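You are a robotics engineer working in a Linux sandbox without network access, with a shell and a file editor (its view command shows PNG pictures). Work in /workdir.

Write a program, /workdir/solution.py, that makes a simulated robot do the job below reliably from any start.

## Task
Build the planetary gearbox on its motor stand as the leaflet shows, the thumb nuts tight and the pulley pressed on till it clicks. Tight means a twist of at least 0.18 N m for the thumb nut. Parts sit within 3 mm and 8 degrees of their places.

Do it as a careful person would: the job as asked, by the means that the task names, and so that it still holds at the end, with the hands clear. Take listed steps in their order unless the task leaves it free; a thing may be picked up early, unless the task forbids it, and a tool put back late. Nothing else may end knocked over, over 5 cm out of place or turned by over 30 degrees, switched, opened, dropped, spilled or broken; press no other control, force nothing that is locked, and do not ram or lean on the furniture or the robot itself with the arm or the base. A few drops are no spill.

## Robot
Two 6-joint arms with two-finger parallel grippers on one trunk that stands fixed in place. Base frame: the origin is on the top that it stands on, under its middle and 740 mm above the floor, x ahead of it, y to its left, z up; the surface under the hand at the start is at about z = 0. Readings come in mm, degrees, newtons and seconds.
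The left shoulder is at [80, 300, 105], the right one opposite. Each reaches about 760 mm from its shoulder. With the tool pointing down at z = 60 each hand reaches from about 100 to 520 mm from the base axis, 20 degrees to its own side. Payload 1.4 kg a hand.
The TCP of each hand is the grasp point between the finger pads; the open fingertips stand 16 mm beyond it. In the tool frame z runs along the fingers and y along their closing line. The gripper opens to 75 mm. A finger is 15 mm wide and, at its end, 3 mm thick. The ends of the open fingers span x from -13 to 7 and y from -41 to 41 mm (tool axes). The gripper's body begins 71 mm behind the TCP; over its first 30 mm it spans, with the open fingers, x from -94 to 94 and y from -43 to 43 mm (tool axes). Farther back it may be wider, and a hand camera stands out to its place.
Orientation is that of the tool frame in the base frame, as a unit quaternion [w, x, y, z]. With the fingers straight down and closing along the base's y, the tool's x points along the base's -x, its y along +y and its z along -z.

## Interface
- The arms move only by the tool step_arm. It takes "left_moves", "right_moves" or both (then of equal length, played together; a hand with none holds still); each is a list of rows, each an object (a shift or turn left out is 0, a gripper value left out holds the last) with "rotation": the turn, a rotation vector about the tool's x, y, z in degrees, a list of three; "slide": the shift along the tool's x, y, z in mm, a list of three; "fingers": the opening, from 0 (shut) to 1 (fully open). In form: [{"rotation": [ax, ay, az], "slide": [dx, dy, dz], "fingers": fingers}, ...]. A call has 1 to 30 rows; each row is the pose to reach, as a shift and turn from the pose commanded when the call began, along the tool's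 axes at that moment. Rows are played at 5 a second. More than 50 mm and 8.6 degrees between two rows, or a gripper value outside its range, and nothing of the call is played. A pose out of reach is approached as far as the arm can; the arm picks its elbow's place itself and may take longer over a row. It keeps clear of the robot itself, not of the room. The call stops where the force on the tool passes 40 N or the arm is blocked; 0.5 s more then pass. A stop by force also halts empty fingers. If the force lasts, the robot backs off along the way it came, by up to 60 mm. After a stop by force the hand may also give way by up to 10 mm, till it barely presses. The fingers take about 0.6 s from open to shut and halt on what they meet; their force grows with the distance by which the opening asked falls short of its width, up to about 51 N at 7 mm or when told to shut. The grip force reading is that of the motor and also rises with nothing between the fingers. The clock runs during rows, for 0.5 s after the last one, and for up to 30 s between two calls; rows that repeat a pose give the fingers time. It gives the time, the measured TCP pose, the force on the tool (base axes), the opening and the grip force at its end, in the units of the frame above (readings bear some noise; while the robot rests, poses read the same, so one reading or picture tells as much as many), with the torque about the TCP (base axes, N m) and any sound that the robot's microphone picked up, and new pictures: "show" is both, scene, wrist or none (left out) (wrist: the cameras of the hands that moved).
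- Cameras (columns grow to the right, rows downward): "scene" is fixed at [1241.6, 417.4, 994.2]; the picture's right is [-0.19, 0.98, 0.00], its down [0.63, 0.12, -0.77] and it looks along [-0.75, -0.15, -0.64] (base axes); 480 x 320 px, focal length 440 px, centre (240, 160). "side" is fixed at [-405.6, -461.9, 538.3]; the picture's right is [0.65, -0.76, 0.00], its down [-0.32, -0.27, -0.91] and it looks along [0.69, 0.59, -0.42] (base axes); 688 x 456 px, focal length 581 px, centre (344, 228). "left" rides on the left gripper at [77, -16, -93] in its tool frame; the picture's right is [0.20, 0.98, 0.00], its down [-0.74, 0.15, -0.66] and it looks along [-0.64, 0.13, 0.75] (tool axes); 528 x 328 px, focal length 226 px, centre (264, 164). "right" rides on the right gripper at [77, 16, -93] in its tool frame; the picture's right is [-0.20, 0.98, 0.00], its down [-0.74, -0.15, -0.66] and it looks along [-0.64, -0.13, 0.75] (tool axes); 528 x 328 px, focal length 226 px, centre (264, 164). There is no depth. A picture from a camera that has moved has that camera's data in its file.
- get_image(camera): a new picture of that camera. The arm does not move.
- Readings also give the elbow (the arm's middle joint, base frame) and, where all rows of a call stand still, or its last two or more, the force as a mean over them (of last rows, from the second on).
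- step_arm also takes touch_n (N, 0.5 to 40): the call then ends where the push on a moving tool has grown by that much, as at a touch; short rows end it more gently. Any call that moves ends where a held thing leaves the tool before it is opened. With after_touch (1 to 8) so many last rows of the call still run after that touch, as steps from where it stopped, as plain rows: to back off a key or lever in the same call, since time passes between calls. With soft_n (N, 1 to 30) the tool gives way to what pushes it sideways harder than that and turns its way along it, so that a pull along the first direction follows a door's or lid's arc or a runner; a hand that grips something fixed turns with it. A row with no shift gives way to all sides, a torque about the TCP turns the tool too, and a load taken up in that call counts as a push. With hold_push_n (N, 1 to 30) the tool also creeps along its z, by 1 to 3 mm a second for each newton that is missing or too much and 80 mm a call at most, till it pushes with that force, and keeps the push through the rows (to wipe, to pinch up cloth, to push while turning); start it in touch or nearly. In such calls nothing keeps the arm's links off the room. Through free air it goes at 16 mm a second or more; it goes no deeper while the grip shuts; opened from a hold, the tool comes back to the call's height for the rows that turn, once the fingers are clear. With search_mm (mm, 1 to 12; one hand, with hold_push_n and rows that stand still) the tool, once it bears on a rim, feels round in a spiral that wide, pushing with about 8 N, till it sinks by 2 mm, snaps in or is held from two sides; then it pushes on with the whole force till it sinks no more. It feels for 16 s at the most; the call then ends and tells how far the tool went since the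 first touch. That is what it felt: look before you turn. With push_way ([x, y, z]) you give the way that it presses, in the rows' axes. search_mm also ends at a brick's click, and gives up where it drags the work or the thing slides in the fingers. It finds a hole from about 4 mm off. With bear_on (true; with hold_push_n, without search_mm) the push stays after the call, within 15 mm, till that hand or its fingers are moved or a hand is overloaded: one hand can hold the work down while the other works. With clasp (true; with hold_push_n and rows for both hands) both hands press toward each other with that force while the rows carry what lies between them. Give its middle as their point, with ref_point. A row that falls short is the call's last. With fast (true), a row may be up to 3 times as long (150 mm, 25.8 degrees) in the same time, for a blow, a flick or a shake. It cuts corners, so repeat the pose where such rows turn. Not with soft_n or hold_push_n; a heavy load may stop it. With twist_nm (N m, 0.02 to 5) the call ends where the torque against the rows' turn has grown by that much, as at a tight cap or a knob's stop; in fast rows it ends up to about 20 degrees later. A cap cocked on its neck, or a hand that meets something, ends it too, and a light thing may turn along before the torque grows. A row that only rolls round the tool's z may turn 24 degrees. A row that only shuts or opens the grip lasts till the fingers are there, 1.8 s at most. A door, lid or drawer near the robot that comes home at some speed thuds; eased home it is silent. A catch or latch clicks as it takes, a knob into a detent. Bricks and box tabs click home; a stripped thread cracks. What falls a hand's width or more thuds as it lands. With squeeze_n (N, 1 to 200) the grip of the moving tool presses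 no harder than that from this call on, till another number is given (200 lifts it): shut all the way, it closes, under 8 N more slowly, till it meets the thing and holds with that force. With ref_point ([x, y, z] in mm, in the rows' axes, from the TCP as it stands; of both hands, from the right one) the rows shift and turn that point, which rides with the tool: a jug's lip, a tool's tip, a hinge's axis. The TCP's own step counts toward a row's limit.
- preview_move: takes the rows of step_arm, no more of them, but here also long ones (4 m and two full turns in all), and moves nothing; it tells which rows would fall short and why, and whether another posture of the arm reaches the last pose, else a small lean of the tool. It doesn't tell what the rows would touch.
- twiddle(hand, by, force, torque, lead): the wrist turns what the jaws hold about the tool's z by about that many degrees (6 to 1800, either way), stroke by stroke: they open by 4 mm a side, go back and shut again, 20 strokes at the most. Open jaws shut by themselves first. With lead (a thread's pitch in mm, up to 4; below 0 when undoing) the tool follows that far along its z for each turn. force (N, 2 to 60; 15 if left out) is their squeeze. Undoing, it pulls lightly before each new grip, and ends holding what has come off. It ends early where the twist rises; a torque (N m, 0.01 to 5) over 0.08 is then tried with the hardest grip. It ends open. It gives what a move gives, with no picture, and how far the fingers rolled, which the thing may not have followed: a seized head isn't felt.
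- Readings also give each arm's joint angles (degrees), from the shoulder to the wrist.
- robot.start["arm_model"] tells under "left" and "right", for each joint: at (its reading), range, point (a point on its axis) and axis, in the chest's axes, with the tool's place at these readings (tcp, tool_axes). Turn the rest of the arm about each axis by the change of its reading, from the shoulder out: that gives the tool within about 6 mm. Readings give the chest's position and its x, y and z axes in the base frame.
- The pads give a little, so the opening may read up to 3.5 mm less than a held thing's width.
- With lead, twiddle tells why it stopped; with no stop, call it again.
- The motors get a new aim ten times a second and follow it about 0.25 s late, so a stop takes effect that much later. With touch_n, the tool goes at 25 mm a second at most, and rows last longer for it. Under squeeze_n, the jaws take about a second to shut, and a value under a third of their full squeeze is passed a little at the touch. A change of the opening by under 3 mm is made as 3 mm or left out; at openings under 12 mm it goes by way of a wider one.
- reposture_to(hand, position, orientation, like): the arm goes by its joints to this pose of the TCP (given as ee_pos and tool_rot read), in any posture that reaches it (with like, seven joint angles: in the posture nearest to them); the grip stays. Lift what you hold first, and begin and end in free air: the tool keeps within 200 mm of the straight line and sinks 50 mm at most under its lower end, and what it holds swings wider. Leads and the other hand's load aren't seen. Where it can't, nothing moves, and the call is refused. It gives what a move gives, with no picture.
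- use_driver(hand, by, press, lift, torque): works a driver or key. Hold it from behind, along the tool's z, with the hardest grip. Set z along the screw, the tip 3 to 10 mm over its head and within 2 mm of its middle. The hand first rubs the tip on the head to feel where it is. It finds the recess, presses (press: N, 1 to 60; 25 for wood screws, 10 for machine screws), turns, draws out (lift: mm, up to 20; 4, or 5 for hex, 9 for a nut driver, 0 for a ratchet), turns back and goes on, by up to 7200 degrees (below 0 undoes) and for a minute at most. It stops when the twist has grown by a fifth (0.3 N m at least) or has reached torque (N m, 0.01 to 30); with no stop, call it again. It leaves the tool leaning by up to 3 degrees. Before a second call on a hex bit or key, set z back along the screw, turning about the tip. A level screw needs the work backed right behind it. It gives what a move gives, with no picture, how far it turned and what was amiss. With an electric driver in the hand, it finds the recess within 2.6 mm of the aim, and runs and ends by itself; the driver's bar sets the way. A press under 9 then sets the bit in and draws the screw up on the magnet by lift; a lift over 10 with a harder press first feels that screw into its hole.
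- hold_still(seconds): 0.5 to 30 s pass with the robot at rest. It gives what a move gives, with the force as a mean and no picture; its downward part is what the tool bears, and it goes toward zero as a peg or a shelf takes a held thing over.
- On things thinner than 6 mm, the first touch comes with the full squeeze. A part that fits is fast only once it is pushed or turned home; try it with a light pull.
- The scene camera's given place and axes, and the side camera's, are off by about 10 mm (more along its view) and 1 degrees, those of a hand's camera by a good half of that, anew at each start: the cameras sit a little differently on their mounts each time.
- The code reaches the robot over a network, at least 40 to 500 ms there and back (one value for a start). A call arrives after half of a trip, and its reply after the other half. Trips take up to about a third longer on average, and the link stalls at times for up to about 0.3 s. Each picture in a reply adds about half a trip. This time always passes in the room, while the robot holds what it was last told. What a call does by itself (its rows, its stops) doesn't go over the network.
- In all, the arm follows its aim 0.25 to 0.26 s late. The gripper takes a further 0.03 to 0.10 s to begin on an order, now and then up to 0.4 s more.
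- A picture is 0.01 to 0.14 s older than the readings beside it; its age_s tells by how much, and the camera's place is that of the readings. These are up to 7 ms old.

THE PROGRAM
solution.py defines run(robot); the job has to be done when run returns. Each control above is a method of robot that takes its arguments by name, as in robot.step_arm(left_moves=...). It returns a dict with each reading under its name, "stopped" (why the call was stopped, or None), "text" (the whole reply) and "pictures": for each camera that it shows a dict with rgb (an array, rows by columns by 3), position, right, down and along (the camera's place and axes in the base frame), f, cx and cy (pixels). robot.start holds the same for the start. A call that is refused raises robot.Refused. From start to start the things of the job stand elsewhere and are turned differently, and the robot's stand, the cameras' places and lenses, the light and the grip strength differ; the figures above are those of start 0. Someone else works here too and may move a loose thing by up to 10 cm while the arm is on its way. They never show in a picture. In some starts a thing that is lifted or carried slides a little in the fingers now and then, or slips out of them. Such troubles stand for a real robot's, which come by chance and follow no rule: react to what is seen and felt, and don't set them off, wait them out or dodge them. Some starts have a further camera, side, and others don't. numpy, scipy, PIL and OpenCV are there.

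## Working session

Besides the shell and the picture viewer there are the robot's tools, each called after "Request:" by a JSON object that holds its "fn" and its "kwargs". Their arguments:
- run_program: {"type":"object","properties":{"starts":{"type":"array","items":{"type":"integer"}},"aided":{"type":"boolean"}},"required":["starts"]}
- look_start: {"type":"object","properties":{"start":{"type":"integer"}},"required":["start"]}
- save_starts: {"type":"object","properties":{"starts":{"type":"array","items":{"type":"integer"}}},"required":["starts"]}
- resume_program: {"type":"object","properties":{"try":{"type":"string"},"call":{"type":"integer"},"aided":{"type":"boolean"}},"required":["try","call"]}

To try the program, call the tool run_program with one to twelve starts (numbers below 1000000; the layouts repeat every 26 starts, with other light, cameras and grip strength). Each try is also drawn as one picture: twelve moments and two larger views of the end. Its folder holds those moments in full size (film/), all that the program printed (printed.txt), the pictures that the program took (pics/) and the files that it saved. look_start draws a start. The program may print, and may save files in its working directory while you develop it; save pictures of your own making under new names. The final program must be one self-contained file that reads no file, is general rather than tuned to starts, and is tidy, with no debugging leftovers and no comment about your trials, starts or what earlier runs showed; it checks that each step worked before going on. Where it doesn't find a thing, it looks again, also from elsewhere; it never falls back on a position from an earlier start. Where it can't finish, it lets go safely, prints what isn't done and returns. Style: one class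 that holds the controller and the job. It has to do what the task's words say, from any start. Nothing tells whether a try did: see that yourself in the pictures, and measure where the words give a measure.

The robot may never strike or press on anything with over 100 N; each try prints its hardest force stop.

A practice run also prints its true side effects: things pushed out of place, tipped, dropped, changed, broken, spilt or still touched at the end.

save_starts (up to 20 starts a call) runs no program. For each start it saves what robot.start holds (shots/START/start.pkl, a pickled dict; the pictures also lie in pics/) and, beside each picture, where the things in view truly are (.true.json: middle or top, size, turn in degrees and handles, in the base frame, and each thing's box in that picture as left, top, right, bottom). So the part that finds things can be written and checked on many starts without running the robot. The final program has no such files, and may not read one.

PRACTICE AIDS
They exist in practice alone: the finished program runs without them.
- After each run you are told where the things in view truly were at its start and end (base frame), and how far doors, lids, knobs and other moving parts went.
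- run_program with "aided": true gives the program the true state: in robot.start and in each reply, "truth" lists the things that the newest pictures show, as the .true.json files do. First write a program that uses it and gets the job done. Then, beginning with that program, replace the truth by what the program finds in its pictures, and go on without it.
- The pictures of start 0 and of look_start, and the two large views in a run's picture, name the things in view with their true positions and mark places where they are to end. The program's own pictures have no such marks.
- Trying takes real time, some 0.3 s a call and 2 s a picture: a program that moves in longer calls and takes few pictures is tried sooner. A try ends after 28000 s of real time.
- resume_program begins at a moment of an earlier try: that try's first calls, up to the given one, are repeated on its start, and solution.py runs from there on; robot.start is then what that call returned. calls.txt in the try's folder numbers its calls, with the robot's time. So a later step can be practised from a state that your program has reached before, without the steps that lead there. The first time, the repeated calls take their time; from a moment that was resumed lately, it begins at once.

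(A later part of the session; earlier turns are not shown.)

```bash
cd /workdir; diff -ru src_045 src
```

```text
diff -ru src_045/b_shapes.py src/b_shapes.py
--- src_045/b_shapes.py	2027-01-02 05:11:46.796529214 +0000
+++ src/b_shapes.py	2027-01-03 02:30:47.509937719 +0000
@@ -162,15 +162,15 @@
                   crease=E[:, 12] > 0, weights=E[:, 13])
 
 
-def build_shape(kind):
-    """Adds to a catalogue entry its edges, half-millimetre voxels, surface and top faces."""
-    shape = Record(**vars(kind), **vars(edge_model(kind.lofts)))
-    corners = np.vstack([solid.rings.reshape(-1, 3) for solid in kind.lofts])
+def build_shape(kind, entry):
+    """Adds to a catalogue entry its edges, half-millimetre voxels, surface, top faces and holds."""
+    shape = Record(**vars(entry), **vars(edge_model(entry.lofts)), kind=kind, upright=True, rest=np.eye(4), slim=1.)
+    corners = np.vstack([solid.rings.reshape(-1, 3) for solid in entry.lofts])
     shape.low, shape.high = corners.min(0) - 1, corners.max(0) + 1
     shape.radius, shape.height = length(corners[:, :2]).max(), corners[:, 2].max()
-    shape.hull = np.vstack([solid.rings[:, ::2].reshape(-1, 3) for solid in kind.lofts if not solid.hole])
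+    shape.hull = np.vstack([solid.rings[:, ::2].reshape(-1, 3) for solid in entry.lofts if not solid.hole])
     V = np.zeros(np.ceil((shape.high - shape.low) * 2).astype(int)[::-1], np.uint8)
-    for solid in kind.lofts:
+    for solid in entry.lofts:
         levels = solid.rings[:, :, 2].mean(1)
         for k, z in enumerate(shape.low[2] + (np.arange(len(V)) + 0.5) / 2):
             if levels[0] <= z < levels[-1]:
@@ -194,9 +194,37 @@
     flat = flat[::len(flat) // 150 + 1]
     shape.skin = np.c_[flat[:, ::-1], top[tuple(flat.T)] - 2] + shape.low + 0.25
     shape.voxels = core(V).view(bool)
+    shape.holds = holds_of(shape)
     return shape
 
 
+def standing(shape, T):
+    """A pose or many, raised or lowered till the shape just touches the mat."""
+    return place(z=-apply(T, shape.hull)[..., 2].min(-1)) @ T
+
+
+def tipped(shape, least):
+    """The shape as it comes to lie once tipped by so many degrees; its voxels and surface stay in the frame rest."""
+    turns = pose(np.outer(np.radians(least + np.arange(45)), (0, 0, 0, 0, 1, 0)))
+    middle = place(z=shape.tree.data[:, 2].mean())
+    rests = standing(shape, turns @ place(yaw=60 if shape.period == 120 else 15) @ inv(middle))
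+    rest = rests[(np.diff((rests @ middle)[:, 2, 3]) > 0).argmax()]
+    lying = Record(**dict(vars(shape), upright=False, rest=rest, period=shape.period if least == 180 else 360))
+    lying.points, lying.hull, lying.skin = (apply(rest, points) for points in (shape.points, shape.hull, shape.skin))
+    lying.ways, lying.one, lying.other = (ways @ rest[:3, :3].T for ways in (shape.ways, shape.one, shape.other))
+    lying.radius, lying.height = length(lying.hull[:, :2]).max(), lying.hull[:, 2].max()
+    lying.slim = np.ptp(lying.hull[:, 0]) / lying.radius / 2
+    grips = set()
+    for (x, y, z, turn, width, _), higher in itertools.product(shape.grips, (4, 12)):
+        T = rest @ place(x, y, min(z + higher, shape.height - 5), turn)
+        tips, cost = max(round(T[2, 3]) - 8, 3), max(11 - round(T[2, 3]), 0) + higher / 4
+        if abs(T[2, 0]) < 0.27:
+            grips.add((*T[:2, 3].round(), tips, round(yaw_of(T) / 15) * 15, width, cost))
+    lying.grips = sorted(grips)
+    lying.holds = holds_of(lying)
+    return lying
+
+
 def hidden(shape, points, eye):
     """Which of the points the shape hides from the eye, all in the shape's frame."""
     rays = unit(eye - points)
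diff -ru src_045/c_hand.py src/c_hand.py
--- src_045/c_hand.py	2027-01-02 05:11:46.796618194 +0000
+++ src/c_hand.py	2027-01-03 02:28:05.043282934 +0000
@@ -53,21 +53,35 @@
     return DOWN @ pose([0, 0, 0, 0, -np.radians(tilt), 0])
 
 
+def fingers_fit(shape, T, width, opening):
+    """Whether the open fingers are clear of a part; round a tipped one also as they come down and shut."""
+    stages = [(0, opening, 0.8)]
+    if not shape.upright:
+        stages += [(0, width + 4, 0.8)] + [(lift, opening, 1.5) for lift in range(0, int(shape.height), 6)]
+    for lift, apart, least in stages:
+        fingers = finger_spheres(round(apart))
+        distances = shape.tree.query(apply(inv(shape.rest) @ place(z=lift) @ T, fingers[:, :3]))[0]
+        if (distances - fingers[:, 3]).min() <= least:
+            return False
+    return True
+
+
 def holds_of(shape):
     """The tool's poses in a part's frame, grouped by width; poses alike by the part's symmetry share a number."""
     corners, holds = finger_rings(0)[0].reshape(-1, 3), []
     for width in sorted({grip[4] for grip in shape.grips}):
         opening, rows, keys = min(width + 14, FULL_OPENING), [], {}
-        fingers = finger_spheres(round(opening))
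         for (x, y, z, turn, _, cost), tilt in itertools.product([g for g in shape.grips if g[4] == width], TILTS):
             lean = leant(tilt) @ place(*-PINCH)
             T = place(x, y, z - apply(lean, corners)[:, 2].min(), turn - 90) @ lean
             back = turn - turn % shape.period if shape.period else turn
             key = (*np.round(place(yaw=-back)[:2, :2] @ (x, y) + 0.001), z, turn - back, tilt)
-            if (shape.tree.query(apply(T, fingers[:, :3]))[0] - fingers[:, 3]).min() > 0.8:
+            if fingers_fit(shape, T, width, opening):
+                cost += max(tilt_of(inv(shape.rest) @ T @ DOWN) - 46, 0) / 4
                 rows.append((T, tilt, cost, shape.height - z, keys.setdefault(key, len(keys))))
-        T, tilt, cost, depth, alike = map(np.array, zip(*rows))
-        holds.append(Record(T=T, tilt=tilt, cost=cost, depth=depth.max(), alike=alike, width=width, opening=opening))
+        if rows:
+            T, tilt, cost, depth, alike = map(np.array, zip(*rows))
+            holds.append(Record(T=T, tilt=tilt, cost=cost, depth=max(depth), alike=alike, width=width, opening=opening))
     return holds
 
 
diff -ru src_045/d_vision.py src/d_vision.py
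--- src_045/d_vision.py	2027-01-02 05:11:46.796595424 +0000
+++ src/d_vision.py	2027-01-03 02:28:05.043641761 +0000
@@ -58,7 +58,7 @@
     """The indices of the points of a part at T that are in sight and behind none of the blockers."""
     i = np.nonzero(in_sight(view, apply(T, points))[0])[0]
     for shape, B in blockers:
-        back = inv(B)
+        back = inv(B @ shape.rest)
         i = i[~hidden(shape, apply(back @ T, points[i]), back[:3, 3])]
     return i
 
diff -ru src_045/e_filter.py src/e_filter.py
--- src_045/e_filter.py	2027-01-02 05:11:46.796846484 +0000
+++ src/e_filter.py	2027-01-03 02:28:05.044039444 +0000
@@ -23,8 +23,8 @@
 
     def __init__(self, robot):
         self.robot = robot
-        self.shapes = {kind: build_shape(entry) for kind, entry in catalogue().items()}
-        self.holds = {kind: holds_of(shape) for kind, shape in self.shapes.items()}
+        self.shapes = {kind: build_shape(kind, entry) for kind, entry in catalogue().items()}
+        self.sought = list(self.shapes.values())
         self.covariance = np.zeros((6 * SLOTS, 6 * SLOTS))
         self.troubles = (RuntimeError, ValueError, cv2.error, robot.Refused)
         self.nodes, self.parts, self.built, self.stand, self.seat = [], [], [], None, None
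@@ -137,8 +137,8 @@
     def assume(self, frame, node, T, *sigmas):
         self.absorb(frame, node, T, np.diag(1 / spread(*sigmas)))
 
-    def add_part(self, kind, T, parent=None, sigmas=(150, 150, 0.05, 0.05, 0.05, 10)):
-        part = self.add_node(T, parent, sigmas, kind=kind, shape=self.shapes[kind],
+    def add_part(self, shape, T, parent=None, sigmas=(150, 150, 0.05, 0.05, 0.05, 10)):
+        part = self.add_node(T, parent, sigmas, kind=shape.kind, shape=shape,
                              turn_known=False, sharpest=0., told_apart=0., misses=0, slack=ON_MAT)
         self.parts.append(part)
         return part
diff -ru src_045/f_see.py src/f_see.py
--- src_045/f_see.py	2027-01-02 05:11:46.796637454 +0000
+++ src/f_see.py	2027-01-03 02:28:05.045615750 +0000
@@ -129,7 +129,7 @@
             return False
         part.told_apart = fit.scale * fit.exposed
         rivals = [self.match(view, Record(**dict(vars(part), shape=shape, turn_known=False)))
-                  for shape in self.shapes.values() if shape is not part.shape
+                  for shape in self.sought if shape is not part.shape
                   and shape.colour in KINDRED[part.shape.colour] and 0.75 < shape.radius / part.shape.radius < 1.33]
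         return any(f and f.good and f.merit + 0.2 * f.pure > fit.merit + 0.2 * fit.pure + 0.05 for f in rivals)
 
@@ -203,28 +203,28 @@
                 continue
             angle = np.ptp(rays @ unit(np.cross(rays[0], (0, 0, 1))))
             trials = []
-            for kind, shape in self.shapes.items():
+            for shape in self.sought:
                 distance = (min(shape.height / 2, 30) - camera[2, 3]) / rays[0, 2]
                 size = angle * distance / shape.radius / 2
                 spot = place(*(camera[:3, 3] + rays[0] * distance)[:2])
                 taken = any(length(gap(self.where(p), spot)[:2]) < p.shape.radius for p in seen + new)
-                if blob.colour in KINDRED[shape.colour] and 0.6 < size < 1.35 and not taken:
+                if blob.colour in KINDRED[shape.colour] and 0.6 * shape.slim < size < 1.35 and not taken:
                     doubt = 2 + 0.02 * distance + 0.15 * shape.radius
-                    part = self.trial_part(view, kind, spot, doubt)
+                    part = self.trial_part(view, shape, spot, doubt)
                     fit = self.match(view, part)
                     self.forget(part)
                     if fit and fit.good and fit.exposed > 0.6:
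                         outline = outline_mask(view, [apply(fit.T, shape.hull[shape.hull[:, 2] <= DECK])]) & view.free
                         overlap = (outline & blob.inside).sum() / (outline | blob.inside).sum()
                         if overlap > np.clip(1 - fit.score, 0.4, 0.55):
-                            trials.append((fit.score + overlap + 0.3 * fit.pure, kind, spot, fit))
+                            trials.append((fit.score + overlap + 0.3 * fit.pure, shape, spot, fit))
             if trials:
                 new += self.admit(view, *max(trials, key=lambda trial: trial[0])[1:], seen + new)
         return new
 
-    def trial_part(self, view, kind, spot, doubt):
+    def trial_part(self, view, shape, spot, doubt):
         """A part on the mat about where the camera's ray meets it, however unsure the camera's pose is."""
-        part = self.add_part(kind, spot)
+        part = self.add_part(shape, spot)
         T = self.relation(view.arm, part)[0]
         ray = unit(inv(T)[:3, 3])
         info = np.zeros((6, 6))
@@ -232,9 +232,9 @@
         self.absorb(view.arm, part, T, info)
         return part
 
-    def admit(self, view, kind, spot, fit, seen):
+    def admit(self, view, shape, spot, fit, seen):
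         """Enters a newly found part in place of any unconfirmed one that it overlaps."""
-        if kind == 'stand' and self.stand:
+        if shape.kind == 'stand' and self.stand:
             if self.stand in seen or fit.scale < 0.5:
                 return []
             part = self.stand
@@ -243,16 +243,16 @@
             if not fit:
                 return []
         else:
-            part = self.add_part(kind, spot)
+            part = self.add_part(shape, spot)
         self.accept(view, part, fit)
         for other in self.loose():
             if other is not part and other not in seen and other is not self.stand and \
                     length(gap(other.T, part.T)[:2]) < max(other.shape.radius, part.shape.radius) + 8:
-                if other.sharpest > 1.5 * fit.scale and not other.misses and kind != 'stand':
+                if other.sharpest > 1.5 * fit.scale and not other.misses and shape.kind != 'stand':
                     self.forget(part)
                     return []
                 self.forget(other)
-        if kind == 'stand':
+        if shape.kind == 'stand':
             self.stand = part
         return [part]
 
diff -ru src_045/g_move.py src/g_move.py
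--- src_045/g_move.py	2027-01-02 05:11:46.796664224 +0000
+++ src/g_move.py	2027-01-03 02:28:05.045854208 +0000
@@ -162,7 +162,7 @@
             clear = np.minimum(clear, (length(local - np.clip(local, -FOOT, FOOT)) - radii).min(1))
         for part in self.parts:
             if part is not skip and part.parent not in self.arms:
-                local, shape = apply(inv(self.where(part)), centres), part.shape
+                local, shape = apply(inv(self.where(part) @ part.shape.rest), centres), part.shape
                 near = length(local - np.clip(local, shape.low, shape.high)) - radii < clear[:, None]
                 row, column = np.nonzero(near)
                 distances = shape.tree.query(local[near], distance_upper_bound=70)[0] - radii[column]
diff -ru src_045/h_find.py src/h_find.py
--- src_045/h_find.py	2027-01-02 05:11:46.796684304 +0000
+++ src/h_find.py	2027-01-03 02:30:47.510093910 +0000
@@ -52,11 +52,18 @@
         self.look(arm)
         return True
 
+    def expect_tipped(self, kind):
+        """From now on also finds parts of this kind on their side, and nuts upside down."""
+        shapes = [tipped(self.shapes[kind], least) for least in ((90, 180) if kind == 'nut' else (90,))]
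+        self.sought = list(self.shapes.values()) + [lying for lying in shapes if lying.holds]
+
     def look_for(self, name, found, near=None):
         """Looks round, first near a spot and then ever more closely, till found() holds."""
         for again, scale in enumerate((0.6, 0.6, 0.8)):
             if not found() and (again or near is not None):
                 self.searched[:], self.spent = 0, set()
+            if not found() and again and name in self.shapes:
+                self.expect_tipped(name)
             while not found() and self.look_elsewhere(scale, near):
                 pass
         if not found():
diff -ru src_045/i_hand.py src/i_hand.py
--- src_045/i_hand.py	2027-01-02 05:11:46.796819554 +0000
+++ src/i_hand.py	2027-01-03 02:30:14.961184505 +0000
@@ -4,7 +4,7 @@
     def weigh_seat(self, seat):
         """Notes for each arm and grip how much more awkward than the best it is to seat the part held so or alike."""
         costs = {}
-        for arm, hold in itertools.product(self.arms, self.holds[seat.kind]):
+        for arm, hold in itertools.product(self.arms, self.shapes[seat.kind].holds):
             goals = self.where(seat.parent) @ seat.T @ hold.T
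             least = np.full(len(goals), np.inf)
             np.minimum.at(least, hold.alike, self.rate(arm, goals, seat.lifts, hold.width + 3)[0])
@@ -18,10 +18,10 @@
     def plan_grip(self, part, seat, arms, at=None):
         """The best arm and grip for a part; direct tells whether it can be seated without being set down."""
         plans = []
-        for arm, hold in itertools.product(arms, self.holds[part.kind]):
+        for arm, hold in itertools.product(arms, part.shape.holds):
             goals = (self.where(part) if at is None else at) @ hold.T
             costs, qs = self.rate(arm, goals, (0, hold.depth + 20), hold.opening, part, seat.least)
-            onward = seat.costs[arm.side, hold.width]
+            onward = seat.costs[arm.side, hold.width] if part.shape.upright else np.full(len(goals), np.inf)
             costs += np.minimum(onward, seat.detour) + hold.cost + (hold.tilt / 30) ** 2
             costs += np.abs(qs - arm.q).max(1) / 100
             for failed in seat.failed_grips:
@@ -120,6 +120,9 @@
         self.shut_on(plan)
         self.loosen(part, 1, 1, 0.1, 0.3, 0.3, 3)
         self.anchor(part, arm)
+        if not part.shape.upright:
+            part.T, part.shape = part.T @ part.shape.rest, self.shapes[part.kind]
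+            self.reset(part, spread(1.5, 1.5, 1.5, 3, 3, 5))
         arm.load, arm.grip_width = part, arm.width
         self.look(arm)
         slides = adjoint(inv(part.T) @ place(*PINCH))
@@ -158,30 +161,44 @@
         usable = (room > 12) & self.mat[cell_of(cells)] & (self.sharpness[cell_of(cells)] > 0.4)
         return cells[usable], room[usable]
 
-    def set_aside(self, arm, seat):
-        """Puts the held part down where it can be taken anew with a better grip, or by the other arm."""
+    @staticmethod
+    def stances(part):
+        """How a held part may be let go of on the mat: upright, then ever more tipped so that the hand leans less."""
+        lean, axis = tilt_of(inv(part.T) @ DOWN), unit(np.cross(inv(part.T)[:3, 2], (0, 0, -1)))
+        return [standing(part.shape, pose(np.r_[0, 0, 0, axis * np.radians(tilt)]))
+                for tilt in np.arange(max(lean - 52, 0), lean + 1, 7)]
+
+    def plan_rest(self, arm, seat):
+        """Where to put the held part down so that it can be taken anew with a better grip, or by the other arm."""
         part, builder = arm.load, seat.builder
         spots, room = self.free_spots(part)
         costs = sum(((length(spots - a.foot[:3, 3]) - 280) / 100) ** 2 for a in (arm, builder, builder))
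         costs += (np.maximum(45 - room, 0) / 10) ** 2
         options = []
-        for i in costs.argsort()[:60]:
-            places = place(*spots[i], np.arange(0, 360, 15))
-            rates, qs = self.rate(arm, places @ inv(part.T), (0, 30), arm.width + 10, part)
-            if np.isfinite(rates.min()):
-                at = places[rates.argmin()]
-                again = self.plan_grip(part, seat, [builder], at)
-                options.append((rates.min() + again.cost + 5 * (not again.direct), at, qs[rates.argmin()]))
-            if len(options) > 5:
-                break
-        if not options:
-            raise RuntimeError('there is no room to put the %s down' % part.kind)
-        _, at, q = min(options, key=lambda option: option[0])
+        for stance in self.stances(part):
+            for i in costs.argsort()[:12 if tilt_of(stance) else 60]:
+                places = place(*spots[i], np.arange(0, 360, 15))
+                rates, qs = self.rate(arm, places @ stance @ inv(part.T), (0, 30), arm.width + 10, part)
+                if np.isfinite(rates.min()):
+                    at = places[rates.argmin()]
+                    again = self.plan_grip(part, seat, [builder], at)
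+                    options.append((rates.min() + again.cost + 5 * (not again.direct), at @ stance, qs[rates.argmin()]))
+                if len(options) > 5:
+                    break
+            if options:
+                return min(options, key=lambda option: option[0])[1:]
+        raise RuntimeError('there is no room to put the %s down' % part.kind)
+
+    def set_aside(self, arm, seat):
+        """Puts the held part down on the mat."""
+        part, (at, q) = arm.load, self.plan_rest(arm, seat)
         self.go(arm, place(z=30) @ at @ inv(part.T), q, calm=6)
         self.watch(arm)
         self.glide(arm, place(z=-2) @ at @ inv(part.T), calm=8, mend=0)
+        self.trace('put down tilt %.0f' % tilt_of(at), gap(at, self.where(part)))
         self.let_go(arm, None)
         self.lay_flat(part)
+        seat.near = at[:3, 3]
         self.look(arm)
 
     def lay_flat(self, part):
@@ -297,7 +314,7 @@
         self.heard, clicked = '', False
         q = self.joints(arm, goal, arm.q)[0]
         self.play(arm, np.linspace(self.aimed(arm), q, int(length(gap(arm.command, goal)[:3]) / 4) + 2)[1:])
-        for forces in (5, 10, 15, 19), (23, 27), (31, 34), (37, 37), (40, 40):
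+        for forces in (5, 10, 15, 19), *np.arange(19.5, 40.5, 0.5).reshape(-1, 6):
             ran = self.play(arm, q + np.outer(forces, self.pushing(arm, (self.where(arm) @ place(*PINCH))[:3, 3])[0]))
             self.trace('press %s %s' % (self.reply[arm.side + '_ft_force'], arm.read[:3, 3].round(1)))
             clicked = 'click' in self.heard or 'snap' in self.heard
diff -ru src_045/j_nut.py src/j_nut.py
--- src_045/j_nut.py	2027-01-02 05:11:46.796901494 +0000
+++ src/j_nut.py	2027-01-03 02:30:14.961651454 +0000
@@ -2,8 +2,8 @@
     # -- screwing a nut down
 
     def plan_strokes(self, seat):
-        """The arm and grip that give the longest clockwise stroke round a nut on its stud."""
-        hold, axis, plans = self.holds['nut'][0], self.where(seat.parent) @ seat.T, []
+        """The longest clockwise stroke round a nut on its stud for each arm and lean, the handiest last."""
+        hold, axis, plans = self.shapes['nut'].holds[0], self.where(seat.parent) @ seat.T, []
         for arm, tilt in itertools.product(self.arms, np.unique(hold.tilt)):
             grips = place(z=1, yaw=-5. * np.arange(72)) @ hold.T[hold.tilt == tilt][0]
             costs, qs = self.rate(arm, axis @ grips, (0, seat.release), hold.opening, seat.part)
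@@ -16,9 +16,7 @@
                 span = 5. * (len(free) - 1)
                 plans.append(Record(arm=arm, seat=seat, grip=grips[free[0]], span=span, angle=span / 2, qs=qs[free],
                                     tilt=tilt, opening=hold.opening, drift=np.zeros((2, 3))))
-        if not plans:
-            raise RuntimeError('no hand has room to turn the nut')
-        return max(plans, key=lambda plan: plan.span - 2 * abs(plan.tilt - 10) + 20 * (plan.arm is self.active))
+        return sorted(plans, key=lambda plan: plan.span - 2 * abs(plan.tilt - 10) + 20 * (plan.arm is self.active))
 
     def round_nut(self, plan, angles):
         """The tool's poses at the nut, so many degrees into the stroke."""
@@ -52,7 +50,7 @@
         self.check_stroke(plan)
         path = self.stroke(plan, min(degrees, plan.span))
         path = np.vstack([self.aimed(arm), path, path[-1], path[-1]])
-        openings = [self.holds['nut'][0].width - 2.5] * (len(path) - 1) + [plan.opening]
+        openings = [self.shapes['nut'].holds[0].width - 2.5] * (len(path) - 1) + [plan.opening]
         ran = self.play(arm, path, openings, fast=True, squeeze_n=squeeze)
         seat.release = max(seat.release - PITCH * (plan.angle - 5) / 360, 0)
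         seat.part.T = seat.T @ place(z=seat.release)
@@ -95,8 +93,10 @@
 
     def screw(self, seat):
         """Runs the nut down its stud and tightens it."""
-        plan = self.plan_strokes(seat)
-        arm = plan.arm
+        plans = self.plan_strokes(seat)
+        if not plans:
+            raise RuntimeError('no hand has room to turn the nut')
+        plan, arm = plans[-1], plans[-1].arm
         self.trace('strokes %s tilt %d span %d' % (arm.side, plan.tilt, plan.span))
         goal = self.round_nut(plan, plan.angle)
         self.go(arm, place(z=28 - seat.release) @ goal, plan.qs[len(plan.qs) // 2], plan.opening)
@@ -108,23 +108,36 @@
                 return self.raise_by(arm, 28)
         raise RuntimeError('the nut does not get tight')
 
-    def square_up(self):
-        """Turns the gearbox back by the cover's boss where the work on the nuts has dragged it round."""
+    def turn_gearbox(self, angle):
+        """Turns the gearbox on the mat by the cover's boss."""
         cover = self.built[14]
         seat = self.make_seat('cover', self.stand, cover.T, 5.)
+        self.weigh_seat(seat)
+        plan = self.approach(self.plan_grip(cover, seat, self.arms), seat)
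+        arm, before = plan.arm, self.stand.T
+        self.shut_on(plan)
+        start = self.where(arm)
+        self.play(arm, self.joints(arm, before @ place(yaw=np.linspace(0, angle, 12)) @ inv(before) @ start, arm.q)[0])
+        self.stand.T = before @ place(yaw=yaw_of(self.where(arm) @ inv(start)))
+        self.loosen(self.stand, 2, 2, 0, 0, 0, 3)
+        self.play(arm, np.array([arm.q] * 3), [0, 0, plan.hold.opening])
+        self.raise_by(arm, 30)
+        self.look(arm)
+        self.trace('turned by %.0f' % angle, gap(before, self.stand.T))
+
+    def make_room(self, seat):
+        """Turns a stud away from the nearest arm's foot till a hand has room to turn the nut on it."""
         for _ in range(3):
-            turned = wrap(yaw_of(self.stand.T) - self.heading, 120)
-            if abs(turned) < 14:
+            if any(plan.span >= 90 for plan in self.plan_strokes(seat)):
+                return
+            foot = min((gap(self.stand.T, arm.foot)[:2] for arm in self.arms), key=length)
+            stud = gap(self.stand.T, self.where(seat.parent) @ seat.T)[:2]
+            self.turn_gearbox(np.copysign(20, np.linalg.det([foot, stud])))
+
+    def square_up(self):
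+        """Turns the gearbox back where the work on the nuts has left it turned."""
+        for _ in range(8):
+            turned = wrap(yaw_of(self.stand.T) - self.heading, 360)
+            if abs(turned) < 12:
                 return
-            self.weigh_seat(seat)
-            plan = self.approach(self.plan_grip(cover, seat, self.arms), seat)
-            arm, before = plan.arm, self.stand.T
-            self.shut_on(plan)
-            turns = place(yaw=-np.linspace(0, np.clip(turned, -20, 20), 12))
-            start = self.where(arm)
-            self.play(arm, self.joints(arm, before @ turns @ inv(before) @ start, arm.q)[0])
-            self.stand.T = before @ place(yaw=yaw_of(self.where(arm) @ inv(start)))
-            self.loosen(self.stand, 2, 2, 0, 0, 0, 3)
-            self.play(arm, np.array([arm.q] * 3), [0, 0, plan.hold.opening])
-            self.raise_by(arm, 30)
-            self.look(arm)
+            self.turn_gearbox(-np.clip(turned, -20, 20))
diff -ru src_045/k_run.py src/k_run.py
--- src_045/k_run.py	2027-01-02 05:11:46.796923984 +0000
+++ src/k_run.py	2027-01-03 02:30:14.961981351 +0000
@@ -18,8 +18,11 @@
 
     def install(self, seat):
         """One attempt at a step of the leaflet, going on from where the last one ended."""
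+        holder = next((arm for arm in self.arms if arm.load), None)
+        if seat.kind == 'nut' and not holder:
+            self.make_room(seat)
         if not seat.placed:
-            self.insert(next((arm for arm in self.arms if arm.load), None) or self.fetch(seat), seat)
+            self.insert(holder or self.fetch(seat), seat)
         if seat.kind == 'nut' and self.misfit(seat.part, seat)[2] < seat.release + SEATED + 1:
             self.screw(seat)
         elif seat.kind == 'bearing' and self.misfit(seat.part, seat)[2] > 1.2:
@@ -50,6 +53,7 @@
                 seat.placed = self.misfit(part, seat)[2] < seat.release + SEATED
                 return
         self.forget(part)
+        self.expect_tipped(part.kind)
         seat.spares = len(self.loose(part.kind))
 
     def recover(self, seat, regrip):
@@ -84,7 +88,7 @@
 
     def next_step(self):
         """Does the leaflet's next step; tells whether it worked."""
-        self.seat = self.next_seat()
+        self.seat, self.sought = self.next_seat(), list(self.shapes.values())
         if self.seat.kind == 'sun':
             self.heading = yaw_of(self.stand.T)
         if self.seat.kind == 'bearing':
```

```bash
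cd /workdir; cat src/i_hand.py
```

```text
    # -- taking a part

    def weigh_seat(self, seat):
        """Notes for each arm and grip how much more awkward than the best it is to seat the part held so or alike."""
        costs = {}
        for arm, hold in itertools.product(self.arms, self.shapes[seat.kind].holds):
            goals = self.where(seat.parent) @ seat.T @ hold.T
            least = np.full(len(goals), np.inf)
            np.minimum.at(least, hold.alike, self.rate(arm, goals, seat.lifts, hold.width + 3)[0])
            costs[arm.side, hold.width] = least[hold.alike] + (hold.tilt / 12) ** 2 + hold.cost
        best = min(costs, key=lambda key: costs[key].min())
        if not np.isfinite(costs[best].min()):
            raise RuntimeError('the seat of the %s is out of reach' % seat.kind)
        seat.costs = {key: cost - costs[best].min() for key, cost in costs.items()}
        seat.builder = self.arms[best[0] == 'right']

    def plan_grip(self, part, seat, arms, at=None):
        """The best arm and grip for a part; direct tells whether it can be seated without being set down."""
        plans = []
        for arm, hold in itertools.product(arms, part.shape.holds):
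            goals = (self.where(part) if at is None else at) @ hold.T
            costs, qs = self.rate(arm, goals, (0, hold.depth + 20), hold.opening, part, seat.least)
            onward = seat.costs[arm.side, hold.width] if part.shape.upright else np.full(len(goals), np.inf)
            costs += np.minimum(onward, seat.detour) + hold.cost + (hold.tilt / 30) ** 2
            costs += np.abs(qs - arm.q).max(1) / 100
            for failed in seat.failed_grips:
                costs += 6 * np.exp(-length(gap(failed, goals) / (30, 30, 10, 0.5, 0.5, 0.5)) ** 2)
            i = costs.argmin()
            plans.append(Record(cost=costs[i], arm=arm, part=part, hold=hold, T=hold.T[i], q=qs[i],
                                direct=onward[i] <= seat.detour))
        return min(plans, key=lambda plan: plan.cost)

    def confirm(self, arm, part, seat):
        """Measures the part that the hand is about to take; one that is gone is looked for round its last place."""
        spot = self.where(part)[:3, 3]
        if part not in self.look(arm):
            seat.near = spot
            if part in self.loose() and part.misses:
                self.forget(part)
            part.misses += 1
            raise RuntimeError('the %s is not where it was seen' % part.kind)

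    def draw_nearer(self, part, seat):
        """Drags a part that lies too far off for any grip towards an arm, under the shut fingers, leant flat."""
        above, options = part.shape.height + 15, []
        for arm in self.arms:
            outward = place(yaw=np.degrees(np.arctan2(*gap(arm.foot, part.T)[1::-1])))
            for short, tilt, roll in itertools.product((0, 0.3, 0.6), (42, 48, 54, 60), (-90, 90)):
                reach = outward @ place(-short * part.shape.radius, 0, 4) @ leant(tilt) @ place(yaw=roll) @ place(*-TIP)
                cost, q = self.rate(arm, place(*part.T[:2, 3]) @ reach[None], (0, above), 0, part)
                options.append((cost[0] + 10 * short + tilt / 4, arm, reach, q[0]))
        cost, arm, reach, q = min(options, key=lambda option: option[0])
        if not np.isfinite(cost):
            return self.look_elsewhere(1., part.T[:3, 3])
        for _ in range(2):
            self.go(arm, place(*part.T[:2, 3], above) @ reach, q, 0, calm=6, strict=False)
            self.confirm(arm, part, seat)
        start, spots = place(*part.T[:2, 3]) @ reach, self.free_spots(part)[0]
        shifts = spots - part.T[:3, 3]
        order = (length(shifts) + 3 * np.maximum(length(spots - arm.foot[:3, 3]) - HANDY, 0)).argsort()[:12]
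        paths = self.joints(arm, place(*shifts[order].T[..., None] * np.linspace(0, 1, 25)) @ start, q)[0]
        best = np.argmax([min(self.room(arm, path, 0, part)[0].min(), 2) for path in paths])
        self.glide(arm, start, calm=2, strict=False)
        self.play(arm, paths[best] + 3 * self.pushing(arm, part.T[:3, 3])[0])
        self.play(arm, np.array([arm.q] * 2))
        seat.near = spots[order[best]]
        self.forget(part)
        self.raise_by(arm, above + 15)

    def approach(self, plan, seat):
        """Brings the open hand just over the part, looking on the way; gives the plan as it then stands."""
        arm, part = plan.arm, plan.part
        for _ in range(4):
            if not np.isfinite(plan.cost):
                if min(length(gap(a.foot, self.where(part))[:2]) for a in self.arms) > HANDY:
                    self.draw_nearer(part, seat)
                else:
                    seat.least = max(seat.least - 1.5, -4)
                    self.look_elsewhere(1., self.where(part)[:3, 3])
                raise RuntimeError('the %s was out of reach' % part.kind)
            before = self.where(part)
            self.go(arm, place(z=plan.hold.depth + 20) @ before @ plan.T, plan.q, plan.hold.opening, calm=2, speed=5)
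            self.confirm(arm, part, seat)
            moved = gap(before, self.where(part))
            goal = self.where(part) @ plan.T
            cost = self.rate(arm, goal[None], (0, plan.hold.depth), plan.hold.opening, part, seat.least)[0]
            if length(moved[:3]) < 8 and length(moved[3:]) < 0.1 and np.isfinite(cost):
                break
            plan = self.plan_grip(part, seat, [arm])
        else:
            raise RuntimeError('the %s does not keep its place' % part.kind)
        for calm in 8, 12, 16, 20:
            self.go(arm, place(z=plan.hold.depth + 5) @ self.where(part) @ plan.T, plan.q, plan.hold.opening, calm=calm)
            self.confirm(arm, part, seat)
            miss = gap(place(z=plan.hold.depth + 5) @ self.where(part) @ plan.T, self.where(arm))
            if calm > 8: self.trace('settle', miss)
            if length(miss[:3] * (1, 1, 0.6)) < 2 + calm / 8 and length(miss[3:]) < 0.05:
                return plan
        raise RuntimeError('the hand does not settle over the %s' % part.kind)

    def shut_on(self, plan):
        """Goes down round the part and shuts the fingers on it."""
        arm, part = plan.arm, plan.part
        goal = self.where(part) @ plan.T
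        for allowed in 1.5, 2, 2.5:
            self.glide(arm, goal, calm=10)
            if allowed > 1.5: self.trace('down', gap(goal, self.where(arm)))
            if self.where(arm)[2, 3] - goal[2, 3] < allowed:
                break
        else:
            raise RuntimeError('the fingers did not get down round the %s' % part.kind)
        self.fingers(arm, 0, squeeze_n=FULL_SQUEEZE)
        if not -4.5 < arm.width - plan.hold.width < 2:
            raise RuntimeError('the fingers did not take the %s as planned' % part.kind)

    def grasp(self, plan):
        """Grips the part and measures how it lies in the fingers."""
        arm, part = plan.arm, plan.part
        self.shut_on(plan)
        self.loosen(part, 1, 1, 0.1, 0.3, 0.3, 3)
        self.anchor(part, arm)
        if not part.shape.upright:
            part.T, part.shape = part.T @ part.shape.rest, self.shapes[part.kind]
            self.reset(part, spread(1.5, 1.5, 1.5, 3, 3, 5))
        arm.load, arm.grip_width = part, arm.width
        self.look(arm)
        slides = adjoint(inv(part.T) @ place(*PINCH))
        part.slack = slides @ np.diag(spread(2, 0.3, 2, 1, 4, 1)) @ slides.T

    @staticmethod
    def slipped(arm):
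        return arm.load and arm.width < arm.grip_width - 5

    def watch(self, arm):
        """Measures the held part and what lies beyond it."""
        if self.slipped(arm):
            raise RuntimeError('the %s slipped out of the fingers' % arm.load.kind)
        return self.look(arm)

    def let_go(self, arm, parent):
        """Eases off, opens the fingers and draws them up clear of the part."""
        part = arm.load
        depth = part.shape.height - (inv(part.T) @ place(*TIP))[2, 3]
        self.play(arm, np.array([arm.q] * 2))
        opening = next((arm.width + more for more in (14, 11, 8)
                        if self.room(arm, arm.q[None], arm.width + more, part)[0] > 1.5), arm.width + 5.5)
        self.anchor(part, parent)
        arm.load, part.slack = None, IN_SEAT if parent else ON_MAT
        self.fingers(arm, opening)
        self.raise_by(arm, depth + 14, speed=3)

    def free_spots(self, part):
        """Places on the mat with room round them for the part and the fingers."""
        cells = GRID[::3, ::3].reshape(-1, 3)
        room = -self.off_mat[cell_of(cells)] - part.shape.radius
        for other in self.loose():
            room = np.minimum(room, length(cells - other.T[:3, 3]) - other.shape.radius - part.shape.radius)
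        for spot, radius in [(arm.foot[:3, 3], 130) for arm in self.arms] + [(np.zeros(3), 80)]:
            room = np.minimum(room, length(cells - spot) - radius - part.shape.radius)
        usable = (room > 12) & self.mat[cell_of(cells)] & (self.sharpness[cell_of(cells)] > 0.4)
        return cells[usable], room[usable]

    @staticmethod
    def stances(part):
        """How a held part may be let go of on the mat: upright, then ever more tipped so that the hand leans less."""
        lean, axis = tilt_of(inv(part.T) @ DOWN), unit(np.cross(inv(part.T)[:3, 2], (0, 0, -1)))
        return [standing(part.shape, pose(np.r_[0, 0, 0, axis * np.radians(tilt)]))
                for tilt in np.arange(max(lean - 52, 0), lean + 1, 7)]

    def plan_rest(self, arm, seat):
        """Where to put the held part down so that it can be taken anew with a better grip, or by the other arm."""
        part, builder = arm.load, seat.builder
        spots, room = self.free_spots(part)
        costs = sum(((length(spots - a.foot[:3, 3]) - 280) / 100) ** 2 for a in (arm, builder, builder))
        costs += (np.maximum(45 - room, 0) / 10) ** 2
        options = []
        for stance in self.stances(part):
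            for i in costs.argsort()[:12 if tilt_of(stance) else 60]:
                places = place(*spots[i], np.arange(0, 360, 15))
                rates, qs = self.rate(arm, places @ stance @ inv(part.T), (0, 30), arm.width + 10, part)
                if np.isfinite(rates.min()):
                    at = places[rates.argmin()]
                    again = self.plan_grip(part, seat, [builder], at)
                    options.append((rates.min() + again.cost + 5 * (not again.direct), at @ stance, qs[rates.argmin()]))
                if len(options) > 5:
                    break
            if options:
                return min(options, key=lambda option: option[0])[1:]
        raise RuntimeError('there is no room to put the %s down' % part.kind)

    def set_aside(self, arm, seat):
        """Puts the held part down on the mat."""
        part, (at, q) = arm.load, self.plan_rest(arm, seat)
        self.go(arm, place(z=30) @ at @ inv(part.T), q, calm=6)
        self.watch(arm)
        self.glide(arm, place(z=-2) @ at @ inv(part.T), calm=8, mend=0)
        self.trace('put down tilt %.0f' % tilt_of(at), gap(at, self.where(part)))
        self.let_go(arm, None)
        self.lay_flat(part)
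        seat.near = at[:3, 3]
        self.look(arm)

    def lay_flat(self, part):
        part.T = place(*part.T[:2, 3], yaw=yaw_of(part.T))
        self.reset(part, spread(8, 8, 0.05, 0.05, 0.05, 4))

    def fetch(self, seat):
        """Takes a part for the seat into a hand that can seat it; gives that arm."""
        self.weigh_seat(seat)
        while True:
            if seat.part not in self.parts:
                self.look_for(seat.kind, lambda: len(self.loose(seat.kind)) > seat.spares, seat.near)
            parts = [seat.part] if seat.part in self.parts else self.loose(seat.kind)
            plan = min((self.plan_grip(part, seat, self.arms) for part in parts), key=lambda p: p.cost)
            seat.failed_grips.append(self.where(plan.part) @ plan.T)
            plan = self.approach(plan, seat)
            self.grasp(plan)
            self.raise_by(plan.arm, plan.hold.depth + 18, speed=5)
            seat.failed_grips.pop()
            seat.part = plan.part
            if plan.direct:
                return plan.arm
            self.set_aside(plan.arm, seat)
            seat.detour *= 2
            if seat.detour > 200:
                raise RuntimeError('no grip lets the %s be seated' % seat.kind)

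    # -- seating a part

    def misfit(self, part, seat):
        """How far a part is from its seat, in the seat's axes."""
        return gap(self.where(seat.parent) @ seat.T, self.where(part))

    def over(self, arm, seat, lift):
        """The tool pose that holds the part so high over its seat."""
        return self.where(seat.parent) @ seat.T @ place(z=lift) @ inv(arm.load.T)

    def bring(self, arm, seat):
        """Carries the held part over its seat, turned in the handiest of the ways that fit."""
        part = arm.load
        turned = seat.T @ place(yaw=np.arange(0, 360, part.shape.period or 15))
        costs, qs = self.rate(arm, self.where(seat.parent) @ turned @ inv(part.T), seat.lifts,
                              arm.width + 3, part, least=-3)
        best = (costs + np.abs(qs - arm.q).max(1) / 200).argmin()
        if not np.isfinite(costs[best]):
            raise RuntimeError('the %s cannot be seated as it is held' % part.kind)
        seat.T = turned[best]
        self.go(arm, self.over(arm, seat, seat.entry + HOVER), qs[best], calm=3)
        if not any(seen in self.built for seen in self.watch(arm)):
            self.stand.misses = 1
            self.look_for('motor stand', lambda: not self.stand.misses, self.stand.T[:3, 3])
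            raise RuntimeError('the motor stand was not where it had been seen')

    def line_up(self, arm, seat):
        """Holds the part just clear of its seat and corrects its place by what the camera shows."""
        for attempt in range(5):
            self.glide(arm, self.over(arm, seat, seat.entry + max(3, arm.load.shape.radius / 13)), calm=14)
            seen, miss = self.watch(arm), self.misfit(arm.load, seat)
            self.trace('line up', miss)
            if miss[2] > seat.entry + 13:
                raise RuntimeError('something is in the way of the %s' % seat.kind)
            centred, square = length(miss[:2]) < 0.5 + 0.25 * attempt, length(miss[3:]) < 0.015 + 0.005 * attempt
            if arm.load in seen and centred and square:
                return
        if length(miss[:2]) > 3.5:
            raise RuntimeError('the %s cannot be lined up' % seat.kind)

    def wriggle(self, arm, seat, centre, radius, twist):
        """Lets the part bear lightly on what it caught on while it spirals out and turns to and fro."""
        phase = np.linspace(0, 1, 30)
        fade = np.minimum(1, 5 * (1 - phase))
        x, y = (centre + polar(radius * np.minimum(0.2 + phase, fade), 1190 * phase + self.random.uniform(0, 360))).T
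        turns = twist * np.minimum(4 * phase, fade) * np.sin(4 * np.pi * phase)
        height = self.misfit(arm.load, seat)[2] - 0.5
        places = self.where(seat.parent) @ seat.T @ place(x, y, height, turns)
        path = self.joints(arm, places @ inv(arm.load.T), arm.q)[0]
        push, give = self.pushing(arm, self.where(arm.load)[:3, 3])
        path += np.outer(4 * np.minimum(1, 8 * phase), push / give)
        self.play(arm, path + np.outer(1.8 * fade * (-1) ** np.arange(30), self.jiggle(arm, arm.q)))

    def work_loose(self, arm, seat, wanted):
        """Wriggles the caught part, ever wider and centred anew, till it drops; tells whether it did."""
        caught, centre = self.misfit(arm.load, seat)[2], np.zeros(2)
        for radius, twist in (2.2, 3), (2.2, 6), (3.2, 9):
            self.wriggle(arm, seat, centre, radius, twist * min(1, 20 / arm.load.shape.radius))
            miss = self.misfit(arm.load, seat)
            self.trace('wriggle', miss)
            if miss[2] < max(caught - 2.5, wanted):
                return True
            centre -= 0.6 * miss[:2]
        return False

    def sink(self, arm, seat, height):
        """Lowers the lined-up part to a height in short stages, working it past what it catches on; tells if it did."""
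        lowest = height - 3
        self.loosen(self.stand, 0.3, 0.3, 0, 0, 0, 0.3)
        if seat.parent.kind == 'carrier':
            self.loosen(seat.parent, 0.3, 0.3, 0, 0, 0, 3)
        for _ in range(20):
            lift = max(min(self.misfit(arm.load, seat)[2] - 8, seat.entry - 5), lowest)
            wanted = max(lift + 3.5, height + 1.8)
            self.glide(arm, self.over(arm, seat, lift), speed=1.5, calm=6)
            self.trace('sink %.1f' % lift, self.misfit(arm.load, seat))
            caught = self.misfit(arm.load, seat)[2] > wanted
            if caught and not self.work_loose(arm, seat, wanted):
                break
            if lift == lowest and self.misfit(arm.load, seat)[2] < wanted:
                return True
        return False

    def press(self, arm, goal):
        """Pushes ever harder straight down towards a tool pose, and eases off; tells whether something clicked."""
        self.heard, clicked = '', False
        q = self.joints(arm, goal, arm.q)[0]
        self.play(arm, np.linspace(self.aimed(arm), q, int(length(gap(arm.command, goal)[:3]) / 4) + 2)[1:])
        for forces in (5, 10, 15, 19), *np.arange(19.5, 40.5, 0.5).reshape(-1, 6):
            ran = self.play(arm, q + np.outer(forces, self.pushing(arm, (self.where(arm) @ place(*PINCH))[:3, 3])[0]))
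            self.trace('press %s %s' % (self.reply[arm.side + '_ft_force'], arm.read[:3, 3].round(1)))
            clicked = 'click' in self.heard or 'snap' in self.heard
            if clicked or not ran or self.reply[arm.side + '_ft_force'][2] > 35:
                break
        self.play(arm, np.array([(self.aimed(arm) + arm.q) / 2, arm.q]))
        return clicked

    def carrier_turn(self, carrier):
        """By how many degrees a carrier stands turned out of its place."""
        return wrap(yaw_of(self.where(carrier)) - yaw_of(self.stand.T) - CARRIER_TURN, carrier.shape.period)

    def set_gears(self, arm, seat):
        """Turns a carrier back to its place by the part just set on it, so that all gears mesh evenly."""
        carrier, spins = seat.parent, seat.kind == 'planet'
        for _ in range(3):
            self.assume(carrier, arm.load, seat.T, 0.5, 0.5, 90, 90, 90, 90 if spins else 1)
            turned = self.carrier_turn(carrier)
            self.trace('carrier turned %.1f' % turned)
            if abs(turned) < (2 if spins else 3):
                return
            carrier.T = carrier.T @ place(yaw=-turned)
            if spins:
                seat.T = seat.T @ place(yaw=wrap(PLANET_TURN - yaw_of(seat.T), arm.load.shape.period))
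            self.glide(arm, self.over(arm, seat, 0.3), speed=1.5, calm=10, mend=0)
            self.loosen(carrier, 0, 0, 0, 0, 0, 3)
            self.watch(arm)

    def reset_gears(self):
        """Takes hold of one of the last three planets again and turns its carrier back by it."""
        options = []
        for planet in self.built[-3:]:
            seat = self.make_seat('planet', planet.parent, planet.T, 5.)
            self.weigh_seat(seat)
            options.append((self.plan_grip(planet, seat, self.arms), seat))
        plan, seat = min(options, key=lambda option: option[0].cost)
        plan = self.approach(plan, seat)
        seat.T = plan.part.T
        self.grasp(plan)
        try:
            self.set_gears(plan.arm, seat)
        finally:
            self.let_go(plan.arm, seat.parent)
        self.look(plan.arm)

    def check_gears(self, arm, seat):
        """Looks at the planets through the ring over them; if a jolt has turned them, they are set anew first."""
        carrier = self.built[-1].parent
        for node in carrier, *self.built[-3:]:
            self.loosen(node, 0.2, 0.2, 0, 0, 0, 3)
        self.watch(arm)
        self.trace('jolted %.1f' % self.carrier_turn(carrier))
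        if abs(self.carrier_turn(carrier)) > 3.2 and seat.resets < 2:
            seat.resets += 1
            self.glide(arm, self.over(arm, seat, seat.entry + HOVER), calm=3, strict=False)
            self.set_aside(arm, seat)
            self.attempt('Setting the planets anew', self.reset_gears)
            raise RuntimeError('the planets had been jolted out of their places')

    def insert(self, arm, seat):
        """Puts the held part into its seat and lets go of it."""
        part = arm.load
        self.bring(arm, seat)
        for _ in range(3):
            self.line_up(arm, seat)
            if seat.kind == 'ring' and self.sink(arm, seat, OVER_PLANETS):
                self.check_gears(arm, seat)
            self.sink(arm, seat, seat.release)
            if seat.kind == 'pulley' and self.misfit(part, seat)[2] < seat.release + SEATED:
                seat.clicked = self.press(arm, self.over(arm, seat, 0))
            self.watch(arm)
            self.trace('seen', self.misfit(part, seat))
            if self.misfit(part, seat)[2] < seat.release + SEATED or seat.clicked:
                break
            if seat.kind == 'sun' and self.misfit(part, seat)[2] > seat.entry - 5:
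                self.anchor(part, arm, 30)  # its hexagonal bore may lie a tooth farther round than it seemed
                self.raise_by(arm, 10)
                self.bring(arm, seat)
        else:
            raise RuntimeError('the %s does not go into its seat' % part.kind)
        seat.placed = True
        if seat.kind in ('planet', 'geared plate'):
            self.set_gears(arm, seat)
        self.let_go(arm, seat.parent)
        if seat.kind == 'bearing':
            part.T = seat.T @ place(z=12)
            self.reset(part, spread(0.4, 0.4, 5, 0.7, 0.7, 0.01))
        self.loosen(part, 0.3, 0.3, 0.7, 0.7, 0.7, 2)
        self.look(arm)
        self.trace('free', self.misfit(part, seat))

    def push_home(self, seat):
        """Presses a part on the output shaft down with a fingertip on either side of the shaft."""
        part, opening = seat.part, 22.
        self.anchor(part, seat.parent, yaw_of(seat.T) - yaw_of(part.T))
        grips = np.array([place(z=part.shape.height, yaw=turn) @ leant(tilt) @ place(-np.clip(tilt, -5, 5), 0, -TIP[2])
                          for turn in range(0, 360, 15) for tilt in TILTS])
        options = []
        for arm in self.arms:
            costs, qs = self.rate(arm, self.where(part) @ grips, (2, 20), opening, part)
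            costs += (tilt_of(grips @ DOWN) / 12) ** 2 + np.abs(qs - arm.q).max(1) / 100
            options.append((costs.min(), arm, grips[costs.argmin()], qs[costs.argmin()]))
        cost, arm, grip, q = min(options, key=lambda option: option[0])
        if not np.isfinite(cost):
            raise RuntimeError('the %s cannot be pressed home' % part.kind)
        for lift in 20, 4:
            self.go(arm, place(z=lift) @ self.where(part) @ grip, q, opening)
            self.look(arm)
        seat.clicked = self.press(arm, self.where(seat.parent) @ seat.T @ grip)
        height = gap(self.where(seat.parent) @ seat.T @ grip, self.where(arm))[2]
        self.raise_by(arm, 26)
        part.T = seat.T @ place(z=max(-height, 0))
        self.reset(part, spread(0.4, 0.4, 2, 0.7, 0.7, 0.01))
        self.look(arm)
        self.trace('pushed', self.misfit(part, seat))
```

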